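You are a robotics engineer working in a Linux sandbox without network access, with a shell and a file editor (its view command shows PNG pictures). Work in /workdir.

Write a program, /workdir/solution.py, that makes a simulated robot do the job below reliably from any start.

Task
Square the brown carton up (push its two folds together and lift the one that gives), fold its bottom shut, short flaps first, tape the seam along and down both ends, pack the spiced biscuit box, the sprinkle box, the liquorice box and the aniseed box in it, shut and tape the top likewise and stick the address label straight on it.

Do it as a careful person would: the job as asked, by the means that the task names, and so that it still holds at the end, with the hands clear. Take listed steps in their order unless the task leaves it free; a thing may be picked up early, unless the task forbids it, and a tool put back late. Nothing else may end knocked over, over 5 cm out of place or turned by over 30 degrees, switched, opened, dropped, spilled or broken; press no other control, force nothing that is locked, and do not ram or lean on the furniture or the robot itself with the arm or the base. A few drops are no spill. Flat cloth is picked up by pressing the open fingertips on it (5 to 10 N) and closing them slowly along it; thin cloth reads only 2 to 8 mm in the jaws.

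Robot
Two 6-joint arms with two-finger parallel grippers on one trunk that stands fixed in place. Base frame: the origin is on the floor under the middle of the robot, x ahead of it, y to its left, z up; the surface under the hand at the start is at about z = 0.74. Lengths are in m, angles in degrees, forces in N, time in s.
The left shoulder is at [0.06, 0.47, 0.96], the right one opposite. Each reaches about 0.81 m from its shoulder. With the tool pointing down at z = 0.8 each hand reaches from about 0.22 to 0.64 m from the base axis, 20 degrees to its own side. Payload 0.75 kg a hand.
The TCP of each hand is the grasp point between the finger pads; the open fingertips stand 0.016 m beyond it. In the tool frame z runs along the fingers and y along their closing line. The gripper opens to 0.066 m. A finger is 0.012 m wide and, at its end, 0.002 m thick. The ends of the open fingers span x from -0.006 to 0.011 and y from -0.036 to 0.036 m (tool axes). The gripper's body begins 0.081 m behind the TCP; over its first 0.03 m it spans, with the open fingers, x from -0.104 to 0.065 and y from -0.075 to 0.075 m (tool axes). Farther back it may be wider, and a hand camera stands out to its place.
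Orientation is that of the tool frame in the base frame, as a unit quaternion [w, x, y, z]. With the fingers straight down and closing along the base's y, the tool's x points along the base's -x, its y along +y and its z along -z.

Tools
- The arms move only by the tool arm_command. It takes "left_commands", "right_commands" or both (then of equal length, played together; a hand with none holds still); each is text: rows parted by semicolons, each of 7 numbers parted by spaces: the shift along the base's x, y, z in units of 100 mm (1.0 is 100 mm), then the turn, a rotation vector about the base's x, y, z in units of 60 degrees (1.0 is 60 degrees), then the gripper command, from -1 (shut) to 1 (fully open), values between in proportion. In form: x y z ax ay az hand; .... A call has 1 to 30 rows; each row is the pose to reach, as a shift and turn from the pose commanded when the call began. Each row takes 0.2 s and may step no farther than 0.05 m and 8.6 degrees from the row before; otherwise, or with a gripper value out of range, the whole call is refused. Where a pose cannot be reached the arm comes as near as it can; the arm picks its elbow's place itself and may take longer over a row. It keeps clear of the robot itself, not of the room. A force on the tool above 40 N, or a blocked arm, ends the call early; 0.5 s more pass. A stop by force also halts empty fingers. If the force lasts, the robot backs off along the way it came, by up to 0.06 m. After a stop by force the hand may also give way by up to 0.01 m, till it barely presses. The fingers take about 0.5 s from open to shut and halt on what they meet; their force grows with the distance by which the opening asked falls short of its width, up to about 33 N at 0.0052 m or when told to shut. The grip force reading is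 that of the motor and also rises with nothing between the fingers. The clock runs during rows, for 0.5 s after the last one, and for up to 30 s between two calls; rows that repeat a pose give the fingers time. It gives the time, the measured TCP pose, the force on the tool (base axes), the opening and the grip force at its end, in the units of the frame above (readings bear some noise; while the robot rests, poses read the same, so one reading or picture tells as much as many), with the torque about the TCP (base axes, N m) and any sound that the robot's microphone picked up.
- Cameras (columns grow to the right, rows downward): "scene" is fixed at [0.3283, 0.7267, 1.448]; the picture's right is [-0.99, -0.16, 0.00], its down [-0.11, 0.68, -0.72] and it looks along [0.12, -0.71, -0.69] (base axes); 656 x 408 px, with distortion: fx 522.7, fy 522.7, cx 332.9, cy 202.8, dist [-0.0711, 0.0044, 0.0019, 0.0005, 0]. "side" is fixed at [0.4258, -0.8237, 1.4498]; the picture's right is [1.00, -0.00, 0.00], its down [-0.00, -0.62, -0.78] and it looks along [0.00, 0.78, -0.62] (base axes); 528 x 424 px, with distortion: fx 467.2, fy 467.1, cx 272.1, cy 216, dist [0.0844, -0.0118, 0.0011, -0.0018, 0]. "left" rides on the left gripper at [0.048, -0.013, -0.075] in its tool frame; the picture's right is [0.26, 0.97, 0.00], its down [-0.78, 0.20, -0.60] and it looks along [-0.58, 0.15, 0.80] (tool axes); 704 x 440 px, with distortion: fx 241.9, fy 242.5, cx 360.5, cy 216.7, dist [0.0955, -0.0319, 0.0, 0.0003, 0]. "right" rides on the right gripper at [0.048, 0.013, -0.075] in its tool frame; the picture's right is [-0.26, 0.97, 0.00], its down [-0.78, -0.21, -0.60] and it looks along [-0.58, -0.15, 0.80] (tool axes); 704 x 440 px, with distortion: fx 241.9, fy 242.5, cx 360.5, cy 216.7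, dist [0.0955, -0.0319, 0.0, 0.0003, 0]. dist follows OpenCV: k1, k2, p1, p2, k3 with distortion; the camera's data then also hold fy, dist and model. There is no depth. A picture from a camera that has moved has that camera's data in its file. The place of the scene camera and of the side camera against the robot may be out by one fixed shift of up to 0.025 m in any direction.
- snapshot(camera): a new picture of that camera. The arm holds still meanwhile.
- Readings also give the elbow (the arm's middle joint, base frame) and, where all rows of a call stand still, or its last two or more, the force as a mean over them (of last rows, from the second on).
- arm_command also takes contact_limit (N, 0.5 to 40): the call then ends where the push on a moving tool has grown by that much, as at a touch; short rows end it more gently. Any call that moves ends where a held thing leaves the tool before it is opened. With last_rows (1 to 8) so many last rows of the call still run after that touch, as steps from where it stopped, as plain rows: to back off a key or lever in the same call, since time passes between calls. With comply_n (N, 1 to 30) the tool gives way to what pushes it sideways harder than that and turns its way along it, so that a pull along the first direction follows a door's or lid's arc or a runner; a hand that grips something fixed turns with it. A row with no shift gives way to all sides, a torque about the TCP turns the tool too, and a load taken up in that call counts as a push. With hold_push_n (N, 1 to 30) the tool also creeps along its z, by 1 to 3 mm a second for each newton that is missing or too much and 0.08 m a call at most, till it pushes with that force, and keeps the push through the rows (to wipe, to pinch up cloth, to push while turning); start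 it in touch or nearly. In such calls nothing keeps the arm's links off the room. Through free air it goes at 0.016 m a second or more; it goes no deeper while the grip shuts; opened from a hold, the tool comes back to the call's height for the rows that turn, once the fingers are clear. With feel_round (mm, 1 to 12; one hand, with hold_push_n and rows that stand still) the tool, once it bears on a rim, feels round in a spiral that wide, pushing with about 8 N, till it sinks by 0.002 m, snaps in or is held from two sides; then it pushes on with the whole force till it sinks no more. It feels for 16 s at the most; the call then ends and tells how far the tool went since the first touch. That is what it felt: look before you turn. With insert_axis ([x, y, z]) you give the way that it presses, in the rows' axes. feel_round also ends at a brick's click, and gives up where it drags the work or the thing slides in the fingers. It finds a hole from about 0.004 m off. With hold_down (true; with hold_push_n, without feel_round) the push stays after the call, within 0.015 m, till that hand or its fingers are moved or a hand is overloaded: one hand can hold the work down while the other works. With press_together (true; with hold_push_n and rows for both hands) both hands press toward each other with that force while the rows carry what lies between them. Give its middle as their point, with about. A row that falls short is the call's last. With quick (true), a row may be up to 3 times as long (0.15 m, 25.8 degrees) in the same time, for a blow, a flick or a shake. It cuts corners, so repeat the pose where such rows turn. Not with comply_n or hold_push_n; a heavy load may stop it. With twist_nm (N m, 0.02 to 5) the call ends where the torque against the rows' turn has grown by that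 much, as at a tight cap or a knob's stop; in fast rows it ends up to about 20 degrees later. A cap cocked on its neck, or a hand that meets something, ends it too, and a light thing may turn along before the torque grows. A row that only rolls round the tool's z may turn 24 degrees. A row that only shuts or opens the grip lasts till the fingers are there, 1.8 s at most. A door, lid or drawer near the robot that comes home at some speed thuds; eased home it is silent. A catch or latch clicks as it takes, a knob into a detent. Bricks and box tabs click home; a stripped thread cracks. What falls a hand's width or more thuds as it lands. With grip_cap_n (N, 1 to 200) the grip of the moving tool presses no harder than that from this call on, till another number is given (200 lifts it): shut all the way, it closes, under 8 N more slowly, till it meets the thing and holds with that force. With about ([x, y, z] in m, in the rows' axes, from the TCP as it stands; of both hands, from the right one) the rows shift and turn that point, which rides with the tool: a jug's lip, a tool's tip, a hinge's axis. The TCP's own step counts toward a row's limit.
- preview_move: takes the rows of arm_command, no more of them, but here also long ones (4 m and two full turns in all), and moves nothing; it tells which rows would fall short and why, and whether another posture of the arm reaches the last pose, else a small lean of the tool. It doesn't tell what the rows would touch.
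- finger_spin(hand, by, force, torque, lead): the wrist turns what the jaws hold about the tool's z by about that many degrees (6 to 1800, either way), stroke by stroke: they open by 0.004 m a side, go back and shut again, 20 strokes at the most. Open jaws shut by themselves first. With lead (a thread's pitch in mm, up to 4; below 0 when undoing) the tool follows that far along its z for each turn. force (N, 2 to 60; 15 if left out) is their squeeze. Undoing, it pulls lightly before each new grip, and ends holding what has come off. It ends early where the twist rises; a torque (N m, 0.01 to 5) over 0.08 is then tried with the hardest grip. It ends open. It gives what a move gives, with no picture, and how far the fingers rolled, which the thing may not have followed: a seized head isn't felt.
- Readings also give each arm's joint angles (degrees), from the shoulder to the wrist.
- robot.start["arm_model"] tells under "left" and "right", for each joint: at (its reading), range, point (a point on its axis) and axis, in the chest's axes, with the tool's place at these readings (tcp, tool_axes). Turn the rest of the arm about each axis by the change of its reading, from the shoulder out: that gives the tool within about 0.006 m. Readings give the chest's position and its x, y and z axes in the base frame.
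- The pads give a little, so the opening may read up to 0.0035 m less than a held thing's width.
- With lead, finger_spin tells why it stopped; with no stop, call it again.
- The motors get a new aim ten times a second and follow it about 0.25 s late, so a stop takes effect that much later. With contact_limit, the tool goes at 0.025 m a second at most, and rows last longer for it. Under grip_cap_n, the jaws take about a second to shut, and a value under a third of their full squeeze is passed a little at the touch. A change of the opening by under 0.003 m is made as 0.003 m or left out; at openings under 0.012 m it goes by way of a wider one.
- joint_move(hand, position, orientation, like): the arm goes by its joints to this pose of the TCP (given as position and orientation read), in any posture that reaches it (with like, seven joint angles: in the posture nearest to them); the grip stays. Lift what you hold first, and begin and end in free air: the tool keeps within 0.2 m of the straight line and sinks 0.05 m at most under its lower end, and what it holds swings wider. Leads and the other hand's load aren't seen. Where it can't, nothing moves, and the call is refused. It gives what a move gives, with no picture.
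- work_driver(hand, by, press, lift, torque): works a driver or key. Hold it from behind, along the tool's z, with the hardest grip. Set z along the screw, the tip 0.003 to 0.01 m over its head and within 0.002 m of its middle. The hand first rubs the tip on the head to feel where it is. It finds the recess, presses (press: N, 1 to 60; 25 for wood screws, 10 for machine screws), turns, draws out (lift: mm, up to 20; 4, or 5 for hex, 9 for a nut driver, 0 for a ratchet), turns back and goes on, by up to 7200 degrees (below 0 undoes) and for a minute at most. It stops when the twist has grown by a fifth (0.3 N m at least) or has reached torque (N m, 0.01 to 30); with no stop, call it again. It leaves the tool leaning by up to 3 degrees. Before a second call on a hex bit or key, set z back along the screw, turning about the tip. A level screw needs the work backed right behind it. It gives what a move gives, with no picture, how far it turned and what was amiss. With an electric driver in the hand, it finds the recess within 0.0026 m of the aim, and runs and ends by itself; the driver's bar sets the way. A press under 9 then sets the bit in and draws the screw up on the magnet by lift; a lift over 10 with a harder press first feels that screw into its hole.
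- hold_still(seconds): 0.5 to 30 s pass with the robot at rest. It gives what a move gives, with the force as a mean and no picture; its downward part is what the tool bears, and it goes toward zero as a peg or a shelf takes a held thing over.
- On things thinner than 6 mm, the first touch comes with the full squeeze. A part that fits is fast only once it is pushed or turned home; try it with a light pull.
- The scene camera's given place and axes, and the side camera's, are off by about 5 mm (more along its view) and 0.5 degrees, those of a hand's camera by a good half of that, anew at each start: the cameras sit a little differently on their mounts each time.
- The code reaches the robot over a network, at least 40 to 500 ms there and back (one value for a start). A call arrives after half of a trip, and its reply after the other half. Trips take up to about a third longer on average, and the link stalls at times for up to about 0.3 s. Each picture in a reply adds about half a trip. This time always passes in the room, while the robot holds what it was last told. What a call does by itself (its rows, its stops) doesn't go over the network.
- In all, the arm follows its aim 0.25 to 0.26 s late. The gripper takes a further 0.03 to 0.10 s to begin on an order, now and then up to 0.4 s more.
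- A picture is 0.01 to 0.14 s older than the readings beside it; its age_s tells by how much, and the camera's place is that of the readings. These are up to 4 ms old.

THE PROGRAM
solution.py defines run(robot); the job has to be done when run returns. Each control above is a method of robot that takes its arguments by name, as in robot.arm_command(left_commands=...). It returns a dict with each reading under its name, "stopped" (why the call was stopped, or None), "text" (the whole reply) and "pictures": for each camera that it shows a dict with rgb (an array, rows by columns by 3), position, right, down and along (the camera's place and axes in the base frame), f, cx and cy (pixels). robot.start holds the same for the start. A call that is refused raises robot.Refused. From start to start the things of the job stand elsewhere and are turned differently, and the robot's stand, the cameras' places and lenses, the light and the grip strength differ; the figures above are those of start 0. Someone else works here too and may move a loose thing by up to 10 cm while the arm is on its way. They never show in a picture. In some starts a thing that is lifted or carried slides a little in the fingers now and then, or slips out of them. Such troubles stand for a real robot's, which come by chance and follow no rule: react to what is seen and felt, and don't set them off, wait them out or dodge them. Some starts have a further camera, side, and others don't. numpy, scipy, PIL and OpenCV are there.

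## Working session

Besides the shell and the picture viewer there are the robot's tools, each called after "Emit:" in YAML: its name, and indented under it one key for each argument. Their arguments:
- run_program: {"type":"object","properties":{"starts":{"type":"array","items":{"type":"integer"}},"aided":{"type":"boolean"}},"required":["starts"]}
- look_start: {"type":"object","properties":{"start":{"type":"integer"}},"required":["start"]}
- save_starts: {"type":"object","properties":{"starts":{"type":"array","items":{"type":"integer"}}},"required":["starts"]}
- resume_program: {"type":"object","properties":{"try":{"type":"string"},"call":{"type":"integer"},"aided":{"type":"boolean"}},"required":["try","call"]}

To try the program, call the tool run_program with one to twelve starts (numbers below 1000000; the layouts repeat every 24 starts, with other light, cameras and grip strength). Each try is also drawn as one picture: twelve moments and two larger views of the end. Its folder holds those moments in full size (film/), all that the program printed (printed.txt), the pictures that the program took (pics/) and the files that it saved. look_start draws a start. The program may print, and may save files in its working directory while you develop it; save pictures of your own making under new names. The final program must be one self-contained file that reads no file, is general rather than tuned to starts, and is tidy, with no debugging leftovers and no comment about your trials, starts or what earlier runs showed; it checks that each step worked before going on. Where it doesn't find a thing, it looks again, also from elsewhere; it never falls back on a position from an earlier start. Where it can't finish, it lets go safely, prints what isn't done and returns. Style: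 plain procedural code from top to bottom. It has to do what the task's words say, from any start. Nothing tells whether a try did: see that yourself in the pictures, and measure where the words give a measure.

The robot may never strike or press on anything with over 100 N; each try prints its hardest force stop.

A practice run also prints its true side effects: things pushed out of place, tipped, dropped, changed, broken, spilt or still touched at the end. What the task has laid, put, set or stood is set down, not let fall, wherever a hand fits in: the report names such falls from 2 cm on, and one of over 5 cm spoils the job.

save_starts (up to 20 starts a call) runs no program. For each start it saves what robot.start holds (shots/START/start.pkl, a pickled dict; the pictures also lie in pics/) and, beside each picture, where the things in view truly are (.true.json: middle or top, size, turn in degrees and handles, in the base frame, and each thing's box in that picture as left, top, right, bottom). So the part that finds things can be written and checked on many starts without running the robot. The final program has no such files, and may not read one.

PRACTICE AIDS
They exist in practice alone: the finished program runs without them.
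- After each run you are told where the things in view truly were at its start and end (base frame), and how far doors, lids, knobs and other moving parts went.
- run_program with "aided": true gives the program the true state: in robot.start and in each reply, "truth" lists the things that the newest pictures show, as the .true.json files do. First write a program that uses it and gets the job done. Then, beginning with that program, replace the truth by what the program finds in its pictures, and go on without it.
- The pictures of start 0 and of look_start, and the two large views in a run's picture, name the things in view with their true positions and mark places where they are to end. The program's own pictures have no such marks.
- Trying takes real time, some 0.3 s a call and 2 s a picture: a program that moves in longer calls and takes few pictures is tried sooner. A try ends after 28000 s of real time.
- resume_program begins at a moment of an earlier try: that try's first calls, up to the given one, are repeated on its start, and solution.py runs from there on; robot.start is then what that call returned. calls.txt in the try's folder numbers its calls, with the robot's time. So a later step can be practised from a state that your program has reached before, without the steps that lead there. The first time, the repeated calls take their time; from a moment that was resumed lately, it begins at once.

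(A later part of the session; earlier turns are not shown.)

```bash
cd /workdir && for s in 73 75 77 79 83 85 86 87 88 89 94 95; do echo "== $s"; grep -i "trouble\|NOT DONE" runs/140_start$s/log.txt | cut -c1-200; done; cat src/turn.py
```

```text
== 73
156 Trouble: a move was cut short: stopped in row 11 (right hand): the force on the tool passed its limit at 48 N (the readings are from after the stop); the commanded pose is now the measured one
202 Trouble: a move was cut short: stopped in row 6 (left hand): the arm was blocked; the commanded pose is now the measured one
237 Trouble: a move was cut short: stopped in row 11 (right hand): the arm was blocked; the commanded pose is now the measured one
== 75
46 Trouble: the left hand does not hold what it should
77 Trouble: the sprinkle box is not to be seen
108 Trouble: the sprinkle box is not to be seen
139 Trouble: the sprinkle box is not to be seen
170 Trouble: the sprinkle box is not to be seen
186 Trouble: the sprinkle box is not where it was
239 Trouble: a move was cut short: stopped in row 5 (left hand): the force on the tool passed its limit at 40 N (the readings are from after the stop); the commanded pose is now the measured one
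282 Trouble: a move was cut short: stopped in row 10 (left hand): the force on the tool passed its limit at 47 N (the readings are from after the stop); the commanded pose is now the measured one
400 Trouble: a move was cut short: stopped in row 6 (left hand): the arm was blocked; the commanded pose is now the measured one
435 Trouble: a move was cut short: stopped in row 11 (right hand): the force on the tool passed its limit at 40 N (the readings are from after the stop); the commanded pose is now the measured one
455 Trouble: a move was cut short: stopped in row 11 (right hand): the force on the tool passed its limit at 40 N (the readings are from after the stop); the commanded pose is now the measured one
673 Trouble: a move was cut short: out of reach
781 Trouble: the aniseed box is not where it was
== 77
386 Trouble: a move was cut short: stopped in row 6 (left hand): the force on the tool changed by as much as was asked; the commanded pose now lies on the row's line, as far along as the tool got
414 Trouble: the spiced biscuit box is not where it was
== 79
369 Trouble: a place is out of reach
380 Trouble: a place is out of reach
391 Trouble: a place is out of reach
402 Trouble: a place is out of reach
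413 Trouble: a place is out of reach
424 Trouble: a place is out of reach
435 Trouble: a place is out of reach
446 Trouble: a place is out of reach
457 Trouble: a place is out of reach
468 Trouble: a place is out of reach
479 Trouble: a place is out of reach
490 Trouble: a place is out of reach
501 Trouble: a place is out of reach
512 Trouble: a place is out of reach
523 Trouble: a place is out of reach
534 Trouble: a place is out of reach
534 NOT DONE turn the carton over
== 83
== 85
188 Trouble: the carton did not open
268 Trouble: the carton did not open
== 86
== 87
== 88
== 89
46 Trouble: the left hand does not hold what it should
62 Trouble: the spiced biscuit box is not where it was
166 Trouble: a move was cut short: stopped in row 5 (left hand): the force on the tool passed its limit at 48 N (the readings are from after the stop); the commanded pose is now the measured one
247 Trouble: a move was cut short: stopped in row 11 (right hand): the arm was blocked; the commanded pose is now the measured one
== 94
== 95
419 Trouble: the spiced biscuit box is not where it was
447 Trouble: the spiced biscuit box is not where it was
475 Trouble: the spiced biscuit box is not where it was
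503 Trouble: the spiced biscuit box is not where it was
531 Trouble: the spiced biscuit box is not where it was
559 Trouble: the spiced biscuit box is not where it was
587 Trouble: the spiced biscuit box is not where it was
615 Trouble: the spiced biscuit box is not where it was
643 Trouble: the spiced biscuit box is not where it was
671 Trouble: the spiced biscuit box is not where it was
699 Trouble: the spiced biscuit box is not where it was
727 Trouble: the spiced biscuit box is not where it was


# Sliding the carton and turning it over

END, SIDE = LONG / 2 + CARD, SHORT / 2 + CARD


def on_corners(E, gap, far):
    """Both hands with open fingers astride two opposite upright edges of the carton E, one of them at a far edge."""
    goals = {}
    for h, m in MIRROR.items():
        t, height, x = (np.radians(58), 0.005, 1) if h == far else (np.radians(64), 0.03, -1)
        out = unit([x, -m, 0])
        M = frame(-out * np.cos(t) - UP * np.sin(t), x=-UP)
        goals[h] = E @ pose([x * SIDE, -m * END, height] + out * (gap - OPEN / 2) - M @ [-0.003, 0, 0.016], M)
    return goals


def around_carton(E, gap, far):
    """The hands on two opposite edges of the carton or, where neither can reach a far edge, on its end walls."""
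    if far:
        return on_corners(E, gap, far)
    return pinching(E @ pose([-0.02, 0, 0.03]), 12, np.interp(gap, [-0.003, 0.015, 0.05], [-0.018, 0.01, 0.03]))


def shove(E, goal):
    """Slides the carton from E to a goal."""
    for far in (*HANDS, None):
        way = [around_carton(between(E, goal, s), -0.003, far) for s in np.linspace(0, 1, 7)]
        before = around_carton(E, 0.05, far)
        if all(postures(h, s[h]) for h in HANDS for s in (before, *way)):
            break
    travel(before, E[2, 3] + 0.15, {h: [s[h] for s in way] for h in HANDS}, left_grip=OPEN, right_grip=OPEN)
    settle(before, 0.003)
    check_carton()
    expect(goal, 0, *S['maybe'][0][1][4:].reshape(2, 4))
    go(around_carton(E, 0.015, far), dict(way[0], step=0.007), rest=1)
    dprint('caged %s' % far)
    go(*way[1:], step=0.015, turn=6, rest=2)
    dprint('shoved')
    go(dict(around_carton(goal, 0.015, far), step=0.007), around_carton(goal, 0.05, far))


def pinching(F, tilt, gap):
    """Both hands with open fingertips end-on at the end walls of a carton, on the y axis of F."""
    goals, t = {}, np.radians(tilt)
    for h in HANDS:
        M = frame(-OUT[h] * np.cos(t) - UP * np.sin(t), x=-UP)
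        goals[h] = F @ pose(OUT[h] * (END + gap) - M @ [0, 0, 0.016], M)
    return goals


def rolled(place, angle, lift=0.0):
    """The carton over a place on the table, rolled by an angle from standing on its bottom."""
    M = ry(np.radians(angle))
    corners = np.array([(x, 0, z) for x in (-SIDE, SIDE) for z in (-TOP, RIM + FLAP)]) @ M.T
    return place @ pose([-corners[:, 0].mean(), 0, lift - corners[:, 2].min()], M)


def quarter_roll(start, end, first, last, point, outcome):
    """Pinches the carton at a point of its end walls and rolls it from one angle and place to another."""
    way = []
    for s in np.linspace(0, 1, 13):
        angle = first + (last - first) * np.clip(1.2 * s - 0.1, 0, 1)
        C = rolled(between(start, end, s), angle, np.interp(s, [0, 0.1, 0.85, 1], [0, 0.03, 0.03, -0.002]))
        way.append((C @ pose(point, ry(np.radians(-last))), np.interp(s, [0.5, 1], [0, 15])))
    stations = [pinching(*w, gap) for w, gap in zip(way, [-0.018] * 10 + [-0.016, -0.014, -0.013])]
    travel(pinching(*way[0], 0.03), 1.0, {h: [s[h] for s in stations] for h in HANDS}, left_grip=0.056, right_grip=0.056)
    settle(pinching(*way[0], 0.03), 0.003)
    check_carton()
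    expect(*outcome)
    go(pinching(*way[0], 0.01), dict(stations[0], step=0.007), rest=1)
    dprint('pinched')
    go(*stations[1:], step=0.015, turn=6, rest=2)
    dprint('carried')
    go(dict(pinching(way[-1][0], 20, 0.008), step=0.007), pinching(way[-1][0], 25, 0.035))


def bring_to(name, tolerance):
    """True if the upright carton stands at a station; else it is shoved there."""
    E = watch()[0]
    if apart(E, station(name, E[2, 3])) < tolerance:
        return True
    shove(E, station(name, E[2, 3]))
    return False


def turn_over():
    """Rolls the carton from its top flaps on to its side, and from there on to its taped bottom."""
    E, goal = watch()[0], station('pack')
    start = shifted(E, (TABLE - E[2, 3]) * UP)
    if E[2, 3] == TALL and bring_to('turn', 0.025):
        quarter_roll(start, goal, 180, 90, [-0.035, 0, -0.005], (goal @ pose([(TOP - RIM - FLAP) / 2, 0, 0]), 90, FOLDED, STRAIGHT))
    elif E[2, 3] == TABLE:
        quarter_roll(start @ pose([(RIM + FLAP - TOP) / 2, 0, 0]), goal, 90, 0, [-0.045, 0, 0.032],
                     (station('pack', SQUAT), 0, STRAIGHT, FOLDED))
    return E[2, 3] == SQUAT
```

View /workdir/runs/140_start79/film.png

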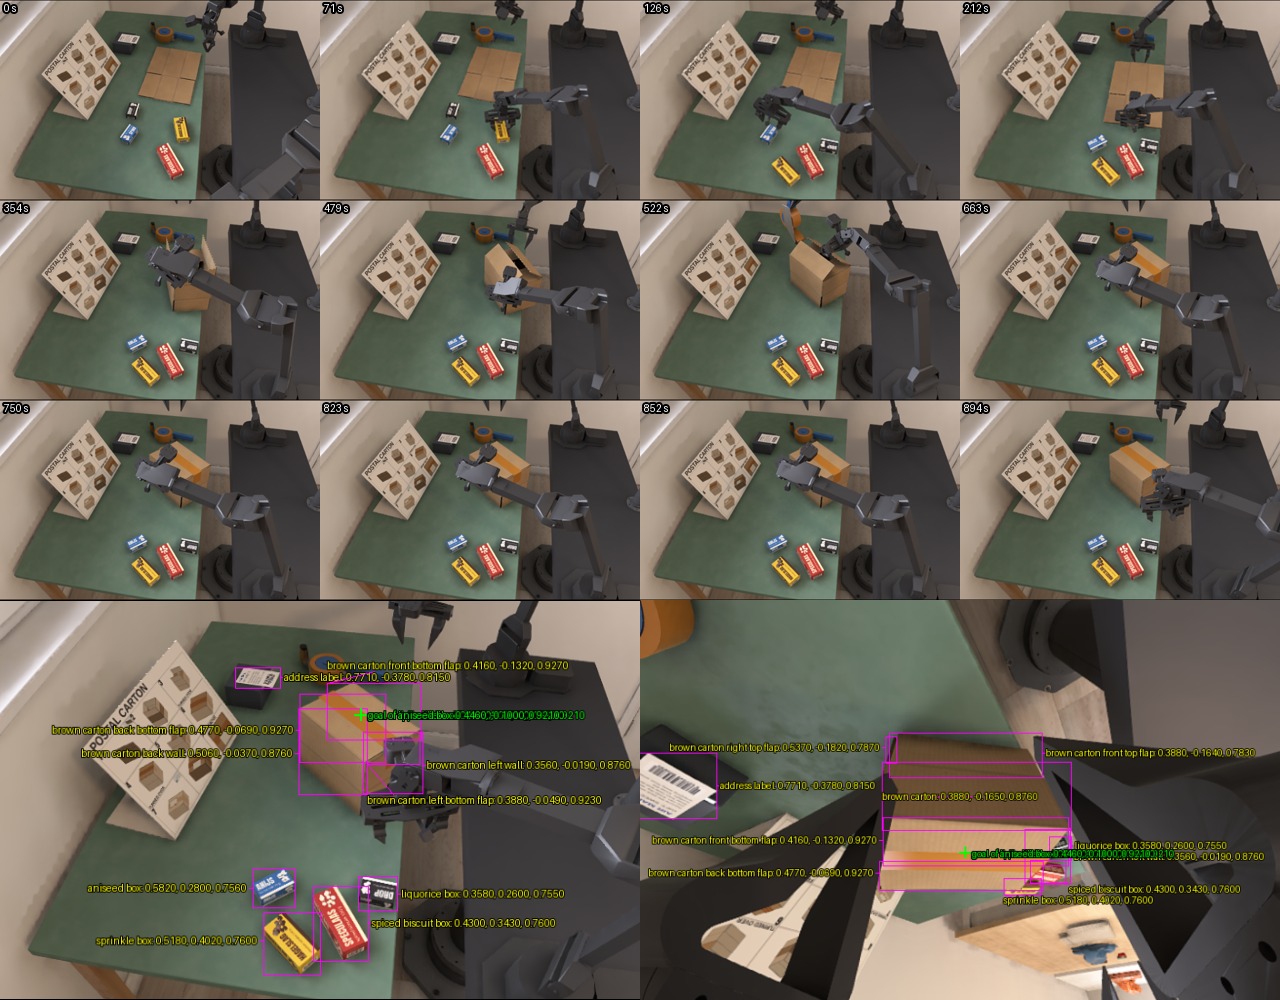

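```bash
cd /workdir && sed -n '/^3[3-8][0-9] /p' runs/140_start79/log.txt | cut -c1-230 | tail -40; cat src/mot.py
```

```text
331    . -1 113 6 | -2 108 9 | -12 110 10 | 387 -164 F-2 M-0.31 rip
332    . 0 117 6 | 0 111 9 | -13 112 11 | 387 -164 F-0 M-0.43 
333    . 0 121 6 | 0 116 9 | -11 118 10 | 387 -164 F-1 M-0.42 
334    . 0 125 5 | -2 128 2 | -15 129 4 | 387 -164 F-3 M0.08 
335    . 2 129 -1 | -1 134 -9 | -11 135 -8 | 387 -164 F-5 M0.22 
336    . 2 119 -1 | 0 132 -21 | -12 135 -22 | 387 -164 F-4 M0.63 
337    . 2 114 -1 | -1 130 -20 | -12 136 -25 | 387 -164 F-5 M0.61 
338    . 2 109 -1 | 0 128 -20 | -13 134 -26 | 387 -164 F-4 M0.68 
339    . 2 104 -1 | -1 125 -20 | -16 136 -31 | 388 -164 F-4 M0.71 
340    . 3 99 -1 | -0 121 -21 | -16 135 -36 | 388 -164 F-6 M0.81 
341    . 3 99 -28 | -1 120 -38 | -15 135 -54 | 388 -164 F-2 M0.78 rip
342    . 3 99 -65 | -0 120 -75 | -14 135 -92 | 388 -164 F-1 M0.81 
343    . 3 103 -43 | -1 119 -60 | -16 136 -76 | 388 -164 F-8 M0.71 
344    . 4 103 -42 | 1 116 -59 | -12 135 -73 | 388 -164 F-5 M0.55 
345    . 3 103 -41 | 1 119 -54 | -12 139 -66 | 388 -164 F-3 M0.40 
346    . 3 103 -40 | -1 121 -49 | -13 143 -59 | 388 -165 F-2 M0.44 
347    . 3 143 -35 | -0 143 -42 | -13 165 -52 | 388 -164 F-7 M0.25 
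361   watch q0.89 tall [443 -100] y48 a-1 [87 86 84 86] ERR -3 -1 y-0.1 | C[388 -165 876] y-42 t90 w89 L90 R90 F90 B90 F[-7  3 -4][-7  0 -3]
364   cover 1.00 45 45 | C[388 -165 876] y-42 t90 w89 L90 R90 F90 B90 F[ 6 -3  1][-10   0  -4]
364 == 9 turn the carton over t=659
369   watch q0.87 tall [443 -100] y48 a-1 [87 87 85 86] ERR -2 -1 y-0.3 | C[388 -165 876] y-42 t90 w89 L90 R90 F90 B90 F[-3  3 -1][8 0 1]
369 Trouble: a place is out of reach
380   watch q0.88 tall [443 -100] y48 a-1 [87 87 85 85] ERR -3 -0 y-0.4 | C[388 -165 876] y-42 t90 w89 L90 R90 F90 B90 F[-8  2 -2][-7  0 -3]
380 Trouble: a place is out of reach


# Moving the arms

HANDS = ('left', 'right')
OPEN, SHUT = 0.066, 0.0
STICKING = np.array([0.24, 0.42, 0.38, 0.15, 0.11, 0.28])
SAG = np.array([0.0, 2.2, 1.5, 2.5, 1.65, 0.0])
S = {}


def call(name, **args):
    """One call to the robot; its readings are kept."""
    reply = getattr(S['robot'], name)(**args)
    if 'left_position' in reply:
        S['read'] = reply
    return reply


def read_pose(h):
    return pose(S['read'][h + '_position'], from_quat(S['read'][h + '_orientation']))


def read_joints(h):
    return np.delete(np.array(S['read'][h + '_joint angles']), 2)


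def correction(h, q, offset):
    """From where the motors say a hand is to where it is. An offset holds six joint angles and the base's shift."""
    return shifted(fk(h, q + offset[:6]), offset[6:] / 1000) @ inv(fk(h, q))


def tool(h):
    return correction(h, read_joints(h), S['offset'][h]) @ read_pose(h)


def force(h):
    return np.array(S['read'][h + '_ft_force'])


def opening(h):
    return S['read'][h + '_grip_width']


def levers(h, q):
    """How far the TCP rises per radian of each joint."""
    z = fk(h, q)[2, 3]
    return np.array([fk(h, q + d)[2, 3] - z for d in np.eye(6) * 0.1]) / np.radians(0.1)


def postures(h, T):
    return ik(h, shifted(T, -S['offset'][h][6:] / 1000))


def reached(h, q):
    return shifted(fk(h, q), S['offset'][h][6:] / 1000)


def nearest_joints(h, T, near):
    """The joint angles for a pose that lie nearest to given ones, or None. A straight wrist keeps the roll that it has."""
    q = min(postures(h, T), key=lambda q: np.abs(q - near).sum(), default=None)
    if q is not None and abs(q[4]) < 1:
        roll = near[3] - q[3]
        q[3:] = near[3], q[4] * np.cos(np.radians(roll)), (q[5] - roll + 180) % 360 - 180
    return q


def aim_here(h):
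    S['aim'][h], S['q'][h] = tool(h), read_joints(h) + S['offset'][h][:6]


def holding_pose(h):
    """The commanded pose under which a free arm rests where it is."""
    return fk(h, read_joints(h) + SAG * levers(h, read_joints(h)))


def begin(robot):
    S.clear()
    S.update(robot=robot, read=robot.start, aim={}, sent={}, grip={}, q={}, lead={}, offset={}, mount={}, carried={})
    for h in HANDS:
        S['offset'][h], S['grip'][h], S['lead'][h] = np.zeros(9), OPEN, np.zeros(6)
        S['sent'][h] = holding_pose(h)
        aim_here(h)
    S['mount'] = {camera: np.zeros(6) for camera in robot.start['pictures']}


def with_allowance(h, T):
    """The pose to command so that the soft, sticky joints come to rest at T."""
    q = nearest_joints(h, within_reach(h, T, 0.601), S['q'][h])
    if q is None:
        return inv(correction(h, S['q'][h] - S['offset'][h][:6], S['offset'][h])) @ T
    S['lead'][h] = np.clip(S['lead'][h] + 2 * (q - S['q'][h]), -STICKING, STICKING)
    S['q'][h] = q
    return fk(h, q - S['offset'][h][:6] + S['lead'][h] + SAG * levers(h, q))


def play(rows, **options):
    """Sends rows of (pose, opening) per hand. False if the motion was cut short."""
    count = len(next(iter(rows.values())))
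    for first in range(0, count, 30):
        texts, sent = {}, {}
        for h, own in rows.items():
            A = B = S['sent'][h]
            lines = []
            for T, w in own[first:first + 30]:
                T = with_allowance(h, T)
                size = max(np.linalg.norm((T - B)[:3, 3]) / 0.0495, np.linalg.norm(rotvec(T[:3, :3] @ B[:3, :3].T)) / 8.5)
                B = between(B, T, 1 / max(size, 1.0))
                row = (*(10 * (B - A)[:3, 3]), *(rotvec(B[:3, :3] @ A[:3, :3].T) / 60), np.clip(w / 0.033 - 1, -1, 1))
                lines.append(' '.join('%.4f' % v for v in row))
            texts[h + '_commands'], sent[h] = ';'.join(lines), B
        reply = call('arm_command', **texts, **options)
        cut = bool(reply['stopped']) or 'out of reach' in reply['text'] and max(apart(T, read_pose(h)) for h, T in sent.items()) > 0.035
        for h, own in rows.items():
            S['aim'][h], S['grip'][h] = own[first:first + 30][-1]
            S['sent'][h] = sent[h]
            q = nearest_joints(h, S['aim'][h], read_joints(h))
            S['q'][h] = S['q'][h] if q is None else q
            if cut:
                S['sent'][h] = read_pose(h) if reply['stopped'] else holding_pose(h)
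                aim_here(h)
        if cut:
            return False
    return True


def go(*stations, step=0.04, turn=7.5, rest=0, may_stop=False, **options):
    """Moves through stations: dicts of hand -> pose and hand_grip -> opening. False if it was stopped and may be."""
    used = [h for h in HANDS if any(h in s or h + '_grip' in s for s in stations)]
    now = {h: (S['aim'][h], S['grip'][h]) for h in used}
    rows = {h: [] for h in used}
    for s in stations:
        goal = {h: (s.get(h, now[h][0]), s.get(h + '_grip', now[h][1])) for h in used}
        n = s.get('rows', 1)
        for h in used:
            A, B = now[h][0], goal[h][0]
            n = max(n, np.linalg.norm(B[:3, 3] - A[:3, 3]) / s.get('step', step),
                    np.linalg.norm(rotvec(B[:3, :3] @ A[:3, :3].T)) / s.get('turn', turn))
        n = int(np.ceil(n - 1e-6))
        for h in used:
            rows[h] += [(between(now[h][0], goal[h][0], k / n), goal[h][1]) for k in range(1, n + 1)]
        now = goal
    for h in used:
        rows[h] += [now[h]] * rest
    done = play(rows, **options)
    if not done and not may_stop:
        raise RuntimeError('a move was cut short: %s' % (S['read']['stopped'] or 'out of reach'))
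    return done


def leeway(h, q, poses):
    """The least room to the joints' ends and to a straight wrist while an arm follows poses from the angles q."""
    least, A = 30.0, reached(h, q)
    for B in poses:
        for s in (0.25, 0.5, 0.75, 1):
            q, before = nearest_joints(h, between(A, B, s), q), q
            if q is None or np.abs(q - before).max() > 60:
                return -1.0
            least = min(least, (q - JOINT_LO).min(), (JOINT_HI - q).min(), abs(q[4]))
        A = B
    return least


def posture(h, T, ahead=()):
    """The best joint angles for a pose from which further poses are to follow, or None. A wrist that needs no flip is preferred."""
    return max(postures(h, T), key=lambda q: min(leeway(h, q, [T, *ahead]), 12) + 1.5 * np.sign(q[4]), default=None)


def within_reach(h, T, reach=0.582):
    """The pose, drawn toward the shoulder as far as is needed."""
    wrist = T[:3, 3] - T[:3, 2] * HAND - SHOULDER[h] - S['offset'][h][6:] / 1000
    spare = np.sqrt(max(reach ** 2 - wrist[2] ** 2, 0.01)) / np.linalg.norm(wrist[:2])
    return shifted(T, min(spare - 1, 0) * wrist * [1, 1, 0])


def raised(h, T, height):
    return within_reach(h, shifted(T, max(height - T[2, 3], 0) * UP)) if T[2, 3] < height else T


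def lifted(h, q, height):
    """Joint angles with the shoulder raised until the hand is at least at a height."""
    for _ in range(2):
        q = q - np.eye(6)[1] * np.clip(np.degrees((reached(h, q)[2, 3] - height) / min(levers(h, q)[1], -0.1)), 0, 30)
    return q


def swing(ends, height):
    """Stations along which arms go from one set of joint angles to another."""
    n = 1
    for h, (a, b) in ends.items():
        way = [fk(h, lifted(h, a + (b - a) * s, height)) for s in np.linspace(0, 1, 9)]
        n = max(n, np.abs(b - a).max() / 12)
        for A, B in zip(way, way[1:]):
            n = max(n, 8 * np.linalg.norm((B - A)[:3, 3]) / 0.04, 8 * np.linalg.norm(rotvec(B[:3, :3] @ A[:3, :3].T)) / 7.5)
    return [{'step': 0.05, 'turn': 8.5, **{h: reached(h, lifted(h, a + (b - a) * s, height)) for h, (a, b) in ends.items()}}
            for s in np.linspace(0, 1, int(np.ceil(n)) + 1)[1:]]


def above(h, q, height):
    """The joint angles after a hand has risen to a height: straight up, or by the shoulder where the wrist would balk."""
    up = raised(h, reached(h, q), height)
    if leeway(h, q, [up]) > np.clip(leeway(h, q, [reached(h, q)]) - 1, 0, 10):
        return nearest_joints(h, up, q)
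    return np.clip(lifted(h, q, height), JOINT_LO + 2, JOINT_HI - 2)


def route(joints, height):
    """Stations that lift hands to a height and swing them there to over given joint angles."""
    up, ends, flips = {}, {}, []
    for h, q in joints.items():
        a, b = above(h, S['q'][h], height), above(h, q, height)
        up[h], ends[h] = reached(h, a), (a, b)
        if a[4] * b[4] < 0:
            before, after = a + (b - a) * a[4] / (a[4] - b[4]) + np.outer([14, -14], np.eye(6)[4]) * np.sign(a[4])
            flips += swing({h: (a, before)}, height) + swing({h: (before, after)}, height)
            ends[h] = after, b
    return [up, *flips, *swing(ends, height)]


def crowding(h, stations):
    """By how much an arm and its load come nearer to the larger things on their way than is safe, or than they are at its ends."""
    poses = [S['aim'][h]] + [s[h] for s in stations if h in s]
    load = S['carried'][h]['points'] if h in S['carried'] else np.zeros((0, 3))
    clouds = [np.vstack([arm_points(h, T), at(T, load)]) for A, B in zip(poses, poses[1:]) for T in (A, between(A, B, 0.5), B)]
    gaps = [[distance_to(solid, points).min() for points in clouds] for solid in obstacles()]
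    return sum(max(min(0.025, d[0] - 0.005, d[-1] - 0.005) - min(d), 0) for d in gaps)


def travel(goals, height, ahead=None, **last):
    """Takes hands to their goals by way of a height, or of a greater one where that is needed to keep clear."""
    joints = {h: posture(h, T, (ahead or {}).get(h, ())) for h, T in goals.items()}
    if any(q is None for q in joints.values()):
        raise RuntimeError('a place is out of reach')
    routes = []
    for extra in (0, 0.05, 0.1, 0.16, 0.22):
        stations = route(joints, height + extra) + [dict(goals, step=0.025, **last)]
        crowded = sum(crowding(h, stations) for h in goals)
        routes.append((crowded + 0.02 * extra, extra, stations))
        if not crowded:
            break
    go(*min(routes)[2], rest=1)


def untwist(h):
    """Rolls a straight wrist back and bends it a little, by its joints, since rows can only bend it the way that it is rolled."""
    q = read_joints(h)
    if abs(q[4]) < 7:
        q[3:] = 0, 12, np.clip((q[3] + q[5] + 180) % 360 - 180, -170, 170)
        q = lifted(h, q, tool(h)[2, 3] + 0.005)
        S['sent'][h] = T = fk(h, q)
        x, y, z, w = Rot.from_matrix(T[:3, :3]).as_quat()
        call('joint_move', hand=h, position=T[:3, 3].tolist(), orientation=[w, x, y, z], like=np.insert(q, 2, 0).tolist())
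        aim_here(h)


def backed(T, distance):
    return shifted(T, -distance * T[:3, 2])


def grasp(h, T, width):
    """Goes on to a pose with open fingers and shuts them there."""
    go({h + '_grip': 0.05, 'rows': 2}, {h: T}, step=0.015, rest=1)
    settle({h: T})
    go({h + '_grip': SHUT, 'rows': 4})
    dprint('grasp %.1f' % (opening(h) * 1000))
    check_grip(h, width)


def holds(h, width):
    return max(width - 0.005, 0.0005) < opening(h) < width + 0.005


def check_grip(h, width):
    if not holds(h, width):
        raise RuntimeError('the %s hand does not hold what it should' % h)


def release(h, distance=0.05, gap=0.04):
    go({h + '_grip': gap, 'rows': 3}, {h: backed(S['aim'][h], distance)}, step=0.02)


def settle(goals, tolerance=0.0015, tries=2):
    """Makes up for the sag and friction of the joints, in free air."""
    for _ in range(tries):
        if max(np.linalg.norm((T - tool(h))[:3, 3]) for h, T in goals.items()) < tolerance:
            return
        for h in goals:
            shift, turn = (tool(h) - S['aim'][h])[:3, 3], tool(h)[:3, :3] @ S['aim'][h][:3, :3].T
            if np.linalg.norm(shift) > 0.008 or np.linalg.norm(rotvec(turn)) > 2.5:
                S['sent'][h] = pose(S['sent'][h][:3, 3] + shift, turn @ S['sent'][h][:3, :3])
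                aim_here(h)
        go(steer(goals, gain=0.9, limit=0.05), rest=1)


def press_down(h, T, newtons):
    """Sinks a hand toward a pose under the surface until it pushes with a force."""
    for _ in range(10):
        if force(h)[2] > newtons and tool(h)[2, 3] < T[2, 3] + 0.014:
            return
        go(steer({h: T}, limit=0.006), rest=1)


def camera_pose(view, offset, mount):
    T = view['read'] @ small_pose(mount)
    return T if offset is None else correction(view['camera'], view['q'], offset) @ T


def look(camera):
    view = make_view(call('snapshot', camera=camera)['pictures'][camera])
    view.update(camera=camera, read=view['T'])
    if camera in HANDS:
        view.update(q=read_joints(camera), opening=opening(camera), tool=read_pose(camera))
    view['T'] = camera_pose(view, S['offset'].get(camera), S['mount'][camera])
    return view


def look_round():
    return [look(camera) for camera in S['mount']]


def steer(goals, free=None, gain=0.7, limit=0.004):
    """One step that moves each hand's aim by what it is off its goal; a free direction is left as it is."""
    station = {}
    for h, T in goals.items():
        miss = T[:3, 3] - tool(h)[:3, 3]
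        if free is not None:
            miss -= free * (miss @ free)
        turn = np.clip(rotvec(T[:3, :3] @ tool(h)[:3, :3].T) * gain, -700 * limit, 700 * limit)
        A = S['aim'][h]
        station[h] = pose(A[:3, 3] + np.clip(gain * miss, -limit, limit), cv2.Rodrigues(np.radians(turn))[0] @ A[:3, :3])
    return station
```

```bash
cd /workdir && cat src/watch.py src/job.py src/start.py
```

```text
# Keeping track of the carton

TALL, SQUAT = TABLE + RIM + FLAP, TABLE + TOP
STRAIGHT, FOLDED = [0, 0, 0, 0], [90, 90, 90, 90]
STATIONS = {'flat': (0.37, 0.05, 0), 'open': (0.35, -0.095, 0), 'fold': (0.35, -0.1, 16), 'tape top': (0.385, -0.1, 48),
            'label': (0.38, -0.06, 20), 'turn': (0.38, -0.02, 0), 'pack': (0.37, 0.03, 0), 'pack aside': (0.355, 0.08, 8)}


def station(name, level=TABLE):
    return level_pose(*S['stations'][name], level)


def carton_shape(level):
    """The carton's faces as a function of its numbers: lying if the level is the table's, else upright."""
    return lying_faces if level == TABLE else lambda p: standing_faces(p, level)


def expect(place, angle, upper, lower):
    """Notes a state that the carton may be in at the next look."""
    S['maybe'].insert(0, (place[2, 3], np.array([*place[:2, 3], yaw_of(place), angle, *upper, *lower], float)))


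def headroom():
    return max(0.9, *[carton_shape(level)(p)[..., 2].max() + 0.04 for level, p in S['maybe']])


def watch():
    """Looks at the carton from both sides. Gives its place, the angle of its walls and those of its upper flaps."""
    if S.get('watched') != S['read']['time']:
        S['views'] = []
        for ahead, rise in ((0.08, 0.1), (0.0, 0.2)):
            middle = carton_shape(S['maybe'][0][0])(S['maybe'][0][1]).mean((0, 1))
            travel({h: sighting(h, [middle[0] + ahead, middle[1] - 0.34 * m, max(headroom(), 0.96) + rise], middle, 20)
                    for h, m in MIRROR.items()}, headroom(), **{h + '_grip': OPEN for h in HANDS if h not in S['carried']})
            S['views'] += look_round()
            quality, state = carton_state(S['views'])
            if quality > 0.75:
                break
        if quality < 0.6:
            raise RuntimeError('the carton cannot be made out')
        S['maybe'], S['watched'] = [state], S['read']['time']
    level, p = S['maybe'][0]
    return level_pose(*p[:3], level), p[3], p[4:8]


def carton_state(views):
    """The best fit of the states that the carton may be in, after its quality."""
    best = (0.0, None)
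    for all_round in (False, True):
        for level, guess in S['maybe']:
            doubt = [0.02, 0.02, 10, 8, *[12] * 4, *[{TABLE: 12, TALL: 3, SQUAT: 0.1}[level]] * 4]
            p, quality = fit_carton(views, carton_shape(level), guess, doubt, all_round)
            if quality > best[0] + 0.02:
                best = quality, (level, p)
        if best[0] > 0.75:
            break
    return best


def check_place(what, faces):
    """Makes sure that no camera sees the bare table where a thing's faces are thought to be, unless a new look has confirmed them."""
    weights = np.array([np.outer([u, 1 - u], [v, 1 - v]).ravel()[[0, 1, 3, 2]] for u, v, _ in lattice((0, 1), (0, 1), (0, 0), 7)[::7]])
    points = (weights @ faces).reshape(-1, 1, 3) + 0.013 * np.vstack([np.eye(3), -np.eye(3)])
    bare = [(sample(table_colour(v) * v['clear'], project(v, points)) > 0.5).all(1).mean() for v in look_round()]
    dprint('bare %s' % np.round(bare, 3))
    doubted = S.pop('doubted', 0)
    if max(bare) > 0.04 and np.abs(faces - doubted).max() > 0.008:
        S['doubted'] = faces
        raise RuntimeError('the %s is not where it was' % what)


def check_carton():
    level, p = S['maybe'][-1]
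    check_place('carton', carton_shape(level)(p)[::3])


def overlook(spot):
    """The pose from which the nearer hand looks down on a spot."""
    h = 'left' if spot[1] > 0 else 'right'
    out = (spot[:3] - SHOULDER[h]) * [1, 1, 0]
    place = SHOULDER[h] + unit(out) * np.clip(np.linalg.norm(out) - 0.1, 0.3, 0.45)
    return h, sighting(h, [*place[:2], max(1.05, headroom() + 0.08)], spot, 20)


def search(what, find, near):
    """Looks for a thing from over where it was last seen, then from other places as well."""
    views, side = [], 1 if near[1] > 0 else -1
    for x, y in (near[:2], (0.55, 0.2 * side), (0.35, 0.4 * side), (0.5, -0.2 * side)):
        h, T = overlook(np.array([x, y, TABLE]))
        travel({h: T}, headroom(), **{h + '_grip': OPEN})
        views = [v for v in views if v['camera'] in HANDS] + look_round()
        *found, quality = find(views)
        dprint('search %s %.2f' % (what, quality))
        if quality > 0.68:
            return found
    raise RuntimeError('the %s is not to be seen' % what)


def withdraw():
    """Lets go of what isn't carried and backs out along the fingers, puts back what is carried and takes the hands to rest."""
    for h in HANDS:
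        if 'width' in S['carried'].get(h, ()) and not holds(h, S['carried'][h]['width']):
            del S['carried'][h]
        untwist(h)
        if h not in S['carried']:
            go({h: tool(h), h + '_grip': min(opening(h) + 0.015, OPEN), 'rows': 3}, may_stop=True, grip_cap_n=200)
            go({h: within_reach(h, backed(S['aim'][h], 0.04))}, step=0.015, may_stop=True)
    travel({h: REST[h] for h in HANDS if h not in S['carried']}, headroom())
    for put_back in [thing['put back'] for thing in S['carried'].values() if 'put back' in thing]:
        put_back()
    travel(REST, headroom())
    return True


# The job

JOB = [('find the things', survey),
       *[('make room round the ' + name, make_room, name) for name in BOXES],
       ('square the carton up', square_up),
       ('stand the carton on end', stand_on_end),
       ('fold the bottom shut', fold_flaps),
       ('tape the bottom', tape_seam, 'tape bottom'),
       ('turn the carton over', turn_over),
       *[('pack the ' + name, pack, name) for name in BOXES],
       ('fold the top shut', fold_flaps),
       ('tape the top', tape_seam, 'tape top'),
       ('put the tape gun back', put_gun_home),
       ('stick the label on', stick_label)]


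def persist(step, *args):
    """Calls a step, which looks and then acts, until it reports its work done. After trouble the hands withdraw first."""
    troubled = False
    for _ in range(16):
        try:
            if troubled:
                withdraw()
            troubled = False
            if step(*args):
                return True
        except Exception as trouble:
            print('Trouble:', trouble)
            dprint(traceback.format_exc()) if not isinstance(trouble, RuntimeError) else 0
            troubled = True
    return False


def run(robot):
    begin(robot)
    stuck = False
    for what, step, *args in JOB:
        if stuck or not persist(step, *args):
            print('Not done:', what)
            stuck = stuck or step is not put_gun_home
    persist(withdraw)


# The first survey

def survey():
    """Calibrates arms and cameras on the flat carton and finds the other things."""
    travel(REST, 0.95)
    views = look_round()
    place = find_flat_carton(views)
    if place is None:
        travel(dict(overlook(np.array([0.45, y, TABLE])) for y in (0.1, -0.1)), 0.95)
        views += look_round()
        place = find_flat_carton(views)
    if place is None:
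        raise RuntimeError('the flat carton is not to be seen')
    middle = at(level_pose(*place), [0, -SHORT / 2, 0])
    for left, right in zip(*[survey_poses(h, middle, 7) for h in HANDS]):
        travel({'left': left, 'right': right}, 0.92)
        views += [look(h) for h in HANDS]
    C, S['offset'], S['mount'] = calibrate(views, place)
    for h in HANDS:
        aim_here(h)
    S['maybe'] = []
    expect(C, 2, STRAIGHT, STRAIGHT)
    travel(dict(overlook(np.array([0.5, y, TABLE])) for y in (0.3, -0.38)), 0.95)
    check_carton()
    views += look_round()
    for v in views:
        v['T'] = camera_pose(v, S['offset'].get(v['camera']), S['mount'][v['camera']])
    take_stock(views)
    return True


def take_stock(views):
    """Notes where the table and the things are, and shifts the stations clear of its edge, the gun and the feeder."""
    green = (np.max([from_above(v, table_colour(v), TABLE) for v in views], 0) > 0.5).astype(np.uint8)
    _, parts = cv2.connectedComponents(cv2.morphologyEx(green, cv2.MORPH_OPEN, np.ones((5, 5), np.uint8)))
    top = parts == np.bincount(parts[parts > 0]).argmax()
    S['table'] = cv2.convexHull(np.column_stack([MAP_X[top], MAP_Y[top]]).astype(np.float32))
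    S['boxes'], S['packed'], S['held'] = {}, [], DROOPED
    for name in BOXES:
        *found, quality = find_box(views, name)
        S['boxes'][name] = found if quality > 0.7 else search(name, lambda views: find_box(views, name), [0.45, 0.25])
    for what, find, near in (('tape gun', find_gun, [0.42, -0.42]), ('label', find_label, [0.64, -0.35])):
        found, quality = find(views)
        S[what] = found if quality > 0.68 else search(what, find, near)[0]
    S['gun home'] = S['tape gun']
    edge = min([x for x in MAP_X[0] if on_table([(x, -0.15), (x, 0.05)])] + [0.32])
    choose_stations(edge)


def on_table(points):
    return all(cv2.pointPolygonTest(S['table'], (float(p[0]), float(p[1])), False) > 0 for p in points)


def choose_stations(edge):
    """Shifts the places where the carton is worked on clear of the table's edge, the gun and the label feeder."""
    S['shift'] = np.array([max(edge - 0.25, 0), np.clip(at(S['tape gun'], HUB)[1] + 0.34, 0, 0.07), 0])
    S['stations'] = {name: np.add(place, S['shift']) for name, place in STATIONS.items()}
    for y in np.arange(S['shift'][1], 0.1, 0.01):
        S['stations']['tape top'] = np.add(STATIONS['tape top'], [S['shift'][0] + 0.12 * y, y, 150 * y])
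        if y == S['shift'][1]:
            S['stations']['tape bottom'] = S['stations']['tape top']
        gun = gun_at(station('tape top', SQUAT), 0, -PAST_END - 0.02, -LEG, STEEP) @ inv(S['held'])
        if distance_to(feeder(), at(gun, gun_points())).min() > 0.012:
            break
```

```bash
cd /workdir && cat lv.py | head -60; cat src/kin.py | sed -n 1,161p
```

```text
PARTS='kin cam mot see sq stand flap turn tape pack label find watch start'.split()
import sys,glob,json,pickle,os
exec(''.join(open('/workdir/src/%s.py'%p).read() for p in PARTS))
from dev import gam,draw
from mont import mont
np.set_printoptions(precision=3,suppress=True,linewidth=200)
def dprint(*a): print(*a)
def rundir(run,start=None): return [x for x in sorted(glob.glob('/workdir/runs/%03d_*'%run)) if start is None or x.endswith('start%d'%start)][0]
def views(run,start=None,lo=0,hi=1e9):
    d=rundir(run,start);A=pickle.load(open(d+'/views.pkl','rb'))
    fs=sorted(glob.glob(d+'/pics/*.png'),key=lambda f:int(os.path.basename(f).split('_')[0]))[-len(A):]
    V=[]
    for v,f in zip(A,fs):
        assert f.endswith(v['camera']+'.png')
        if lo<=v['n']<=hi:
            for k in ('colours','clear'): v.pop(k,0)
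            v['rgb']=np.ascontiguousarray(cv2.imread(f)[:,:,::-1]);V.append(v)
    return V
def state(run,start,k):
    S.update(pickle.load(open(rundir(run,start)+'/mark_%s.pkl'%k,'rb'))['S'])
def save(ims,cols=3,sc=1,names=None): mont([gam(np.ascontiguousarray(i[:,:,::-1]),0.75) for i in ims],'v/a.png',cols,sc,names or ['']*len(ims))
def gl(TR):
    g=TR['blue tape gun'];c=np.array(g['centre']);d=c-np.array(g['handles'][0])
    return level_pose(c[0],c[1],np.degrees(np.arctan2(d[1],d[0])-np.arctan2(0.0175,0.0935)),0.769)
def dif(A,B,m=360):
    D=inv(B)@A;return '%3.0f %3.0f %5.1f'%(*(D[:2,3]*1000),(np.degrees(np.arctan2(D[1,0],D[0,0]))+m/2)%m-m/2)
def dots(v,P,col=(255,0,255),im=None,r=1):
    im=v['rgb'].copy() if im is None else im
    for p in project(v,np.reshape(P,(-1,3))):
        if np.isfinite(p).all(): cv2.circle(im,(int(round(p[0])),int(round(p[1]))),r,col,-1)
    return im
def over(v,faces,col=(255,0,255),im=None):
    colours(v);sm=rim_samples(faces);k,_=on_silhouette(v,sm)
    return dots(v,sm[k,0],col,im)
def mm(v): return ' '.join('%.0f' % x for x in np.array(v) * 1000)
"""Erects a carton, packs four boxes in it, tapes it shut and labels it.

The job is the list JOB at the end. Each of its steps looks, acts on what it sees and is called again until a look shows it done.
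Poses are 4 x 4 matrices in the base frame; h names a hand. An upright carton's frame E has y along its seam and z up.
"""
import functools
import itertools

import cv2
import numpy as np
from scipy.ndimage import gaussian_filter1d
from scipy.spatial.transform import Rotation as Rot

# Geometry

UP = np.array([0.0, 0.0, 1.0])
TABLE = 0.74


def unit(v):
    v = np.asarray(v, float)
    return v / np.linalg.norm(v)


def rotvec(M):
    return np.degrees(Rot.from_matrix(M).as_rotvec())


def from_quat(q):
    return Rot.from_quat([q[1], q[2], q[3], q[0]]).as_matrix()


def frame(z, x):
    """The axes whose z is given and whose x lies as near as may be to a direction."""
    z = unit(z)
    x = unit(np.asarray(x, float) - z * np.dot(x, z))
    return np.column_stack([x, np.cross(z, x), z])


def pose(p, M=None):
    T = np.eye(4)
    T[:3, 3] = p
    if M is not None:
        T[:3, :3] = M
    return T


def shifted(T, d):
    return pose(T[:3, 3] + np.asarray(d, float), T[:3, :3])


def inv(T):
    return pose(-T[:3, :3].T @ T[:3, 3], T[:3, :3].T)


def at(T, p):
    return np.asarray(p, float) @ T[:3, :3].T + T[:3, 3]


def between(A, B, s):
    turn = cv2.Rodrigues(np.radians(rotvec(B[:3, :3] @ A[:3, :3].T)) * s)[0]
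    return pose(A[:3, 3] + s * (B[:3, 3] - A[:3, 3]), turn @ A[:3, :3])


def yaw_of(T):
    return np.degrees(np.arctan2(T[1, 0], T[0, 0]))


def apart(A, B):
    """How far two poses differ at the most, for points within 0.12 m of them."""
    return np.linalg.norm((A - B)[:3, 3]) + 0.12 * np.radians(np.linalg.norm(rotvec(A[:3, :3].T @ B[:3, :3])))


def rx(a):
    c, s = np.cos(a), np.sin(a)
    return np.array([[1, 0, 0], [0, c, -s], [0, s, c]])


def ry(a):
    c, s = np.cos(a), np.sin(a)
    return np.array([[c, 0, s], [0, 1, 0], [-s, 0, c]])


def rz(a):
    c, s = np.cos(a), np.sin(a)
    return np.array([[c, -s, 0], [s, c, 0], [0, 0, 1]])


def small_pose(x):
    """A pose from a shift in mm and a rotation vector in degrees."""
    return pose(np.asarray(x[:3]) / 1000, cv2.Rodrigues(np.radians(x[3:6]))[0])


def ramp(v, a, b):
    return np.clip((v - a) / (b - a), 0, 1)


def level_pose(x, y, yaw, z=TABLE):
    return pose([x, y, z], rz(np.radians(yaw)))


def distance_to(solid, points):
    """How far points lie outside a cuboid, given by the pose of its base's middle and its size."""
    B, size = solid
    return (np.abs(at(inv(B), points) - [0, 0, size[2] / 2]) - np.array(size) / 2).max(-1)


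def cuboid(xs, ys, zs):
    corners = np.array(list(itertools.product(xs, ys, zs)), float)
    return corners[[[0, 1, 3, 2], [4, 5, 7, 6], [0, 1, 5, 4], [2, 3, 7, 6], [0, 2, 6, 4], [1, 3, 7, 5]]]


def lattice(xs, ys, zs, n=4):
    return np.array(list(itertools.product(*[np.linspace(*r, n) for r in (xs, ys, zs)])))


# The arms' kinematics

SHOULDER = {'left': np.array([0.06, 0.47, 0.96]), 'right': np.array([0.06, -0.47, 0.96])}
MIRROR = {'left': -1.0, 'right': 1.0}
JOINT_LO = np.array([-175.0, -104.0, 2.0, -175.0, -105.0, -175.0])
JOINT_HI = np.array([175.0, 70.0, 157.0, 175.0, 126.0, 175.0])
TOOL_IN_FLANGE = np.array([[0, 0, 1.0], [0, 1, 0], [-1, 0, 0]])
UPPER_ARM = np.array([0.05955, 0, 0.3])
FOREARM, HAND = 0.3, 0.2


def fk(h, q, chain=False):
    """The hand's pose for six joint angles; with chain, the places of elbow and wrist too."""
    m = MIRROR[h]
    a = np.radians(q)
    R2 = rz(m * a[0]) @ ry(a[1])
    elbow = SHOULDER[h] + R2 @ UPPER_ARM
    R3 = R2 @ ry(a[2] - np.pi / 2)
    wrist = elbow + R3[:, 0] * FOREARM
    R6 = R3 @ rx(m * a[3]) @ ry(a[4]) @ rx(m * a[5])
    T = pose(wrist + R6[:, 0] * HAND, R6 @ TOOL_IN_FLANGE)
    return (T, elbow, wrist) if chain else T


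def ik(h, T):
    """Joint solutions (elbow up, facing forward), the usual wrist posture first."""
    m = MIRROR[h]
    w = T[:3, 3] - T[:3, 2] * HAND - SHOULDER[h]
    d, r, l1 = np.linalg.norm(w), np.hypot(w[0], w[1]), np.linalg.norm(UPPER_ARM)
    if not 0.1 < d < l1 + FOREARM - 0.002:
        return []
    yaw = np.arctan2(w[1], w[0])
    rise = np.arctan2(w[2], r) + np.arccos((l1 * l1 + d * d - FOREARM ** 2) / (2 * l1 * d))
    q2 = np.arctan2(UPPER_ARM[2], UPPER_ARM[0]) - rise
    pitch = -np.arctan2(w[2] - l1 * np.sin(rise), r - l1 * np.cos(rise))
    W = (rz(yaw) @ ry(pitch)).T @ T[:3, :3] @ TOOL_IN_FLANGE.T
    out = []
    for s in (1, -1):
        q5 = s * np.arccos(np.clip(W[0, 0], -1, 1))
        q4 = np.arctan2(s * W[1, 0], -s * W[2, 0])
        q6 = np.arctan2(s * W[0, 1], s * W[0, 2])
        q = np.degrees([m * yaw, q2, pitch - q2 + np.pi / 2, m * q4, q5, m * q6])
        if np.all(q > JOINT_LO) and np.all(q < JOINT_HI):
            out.append(q)
    return out
```

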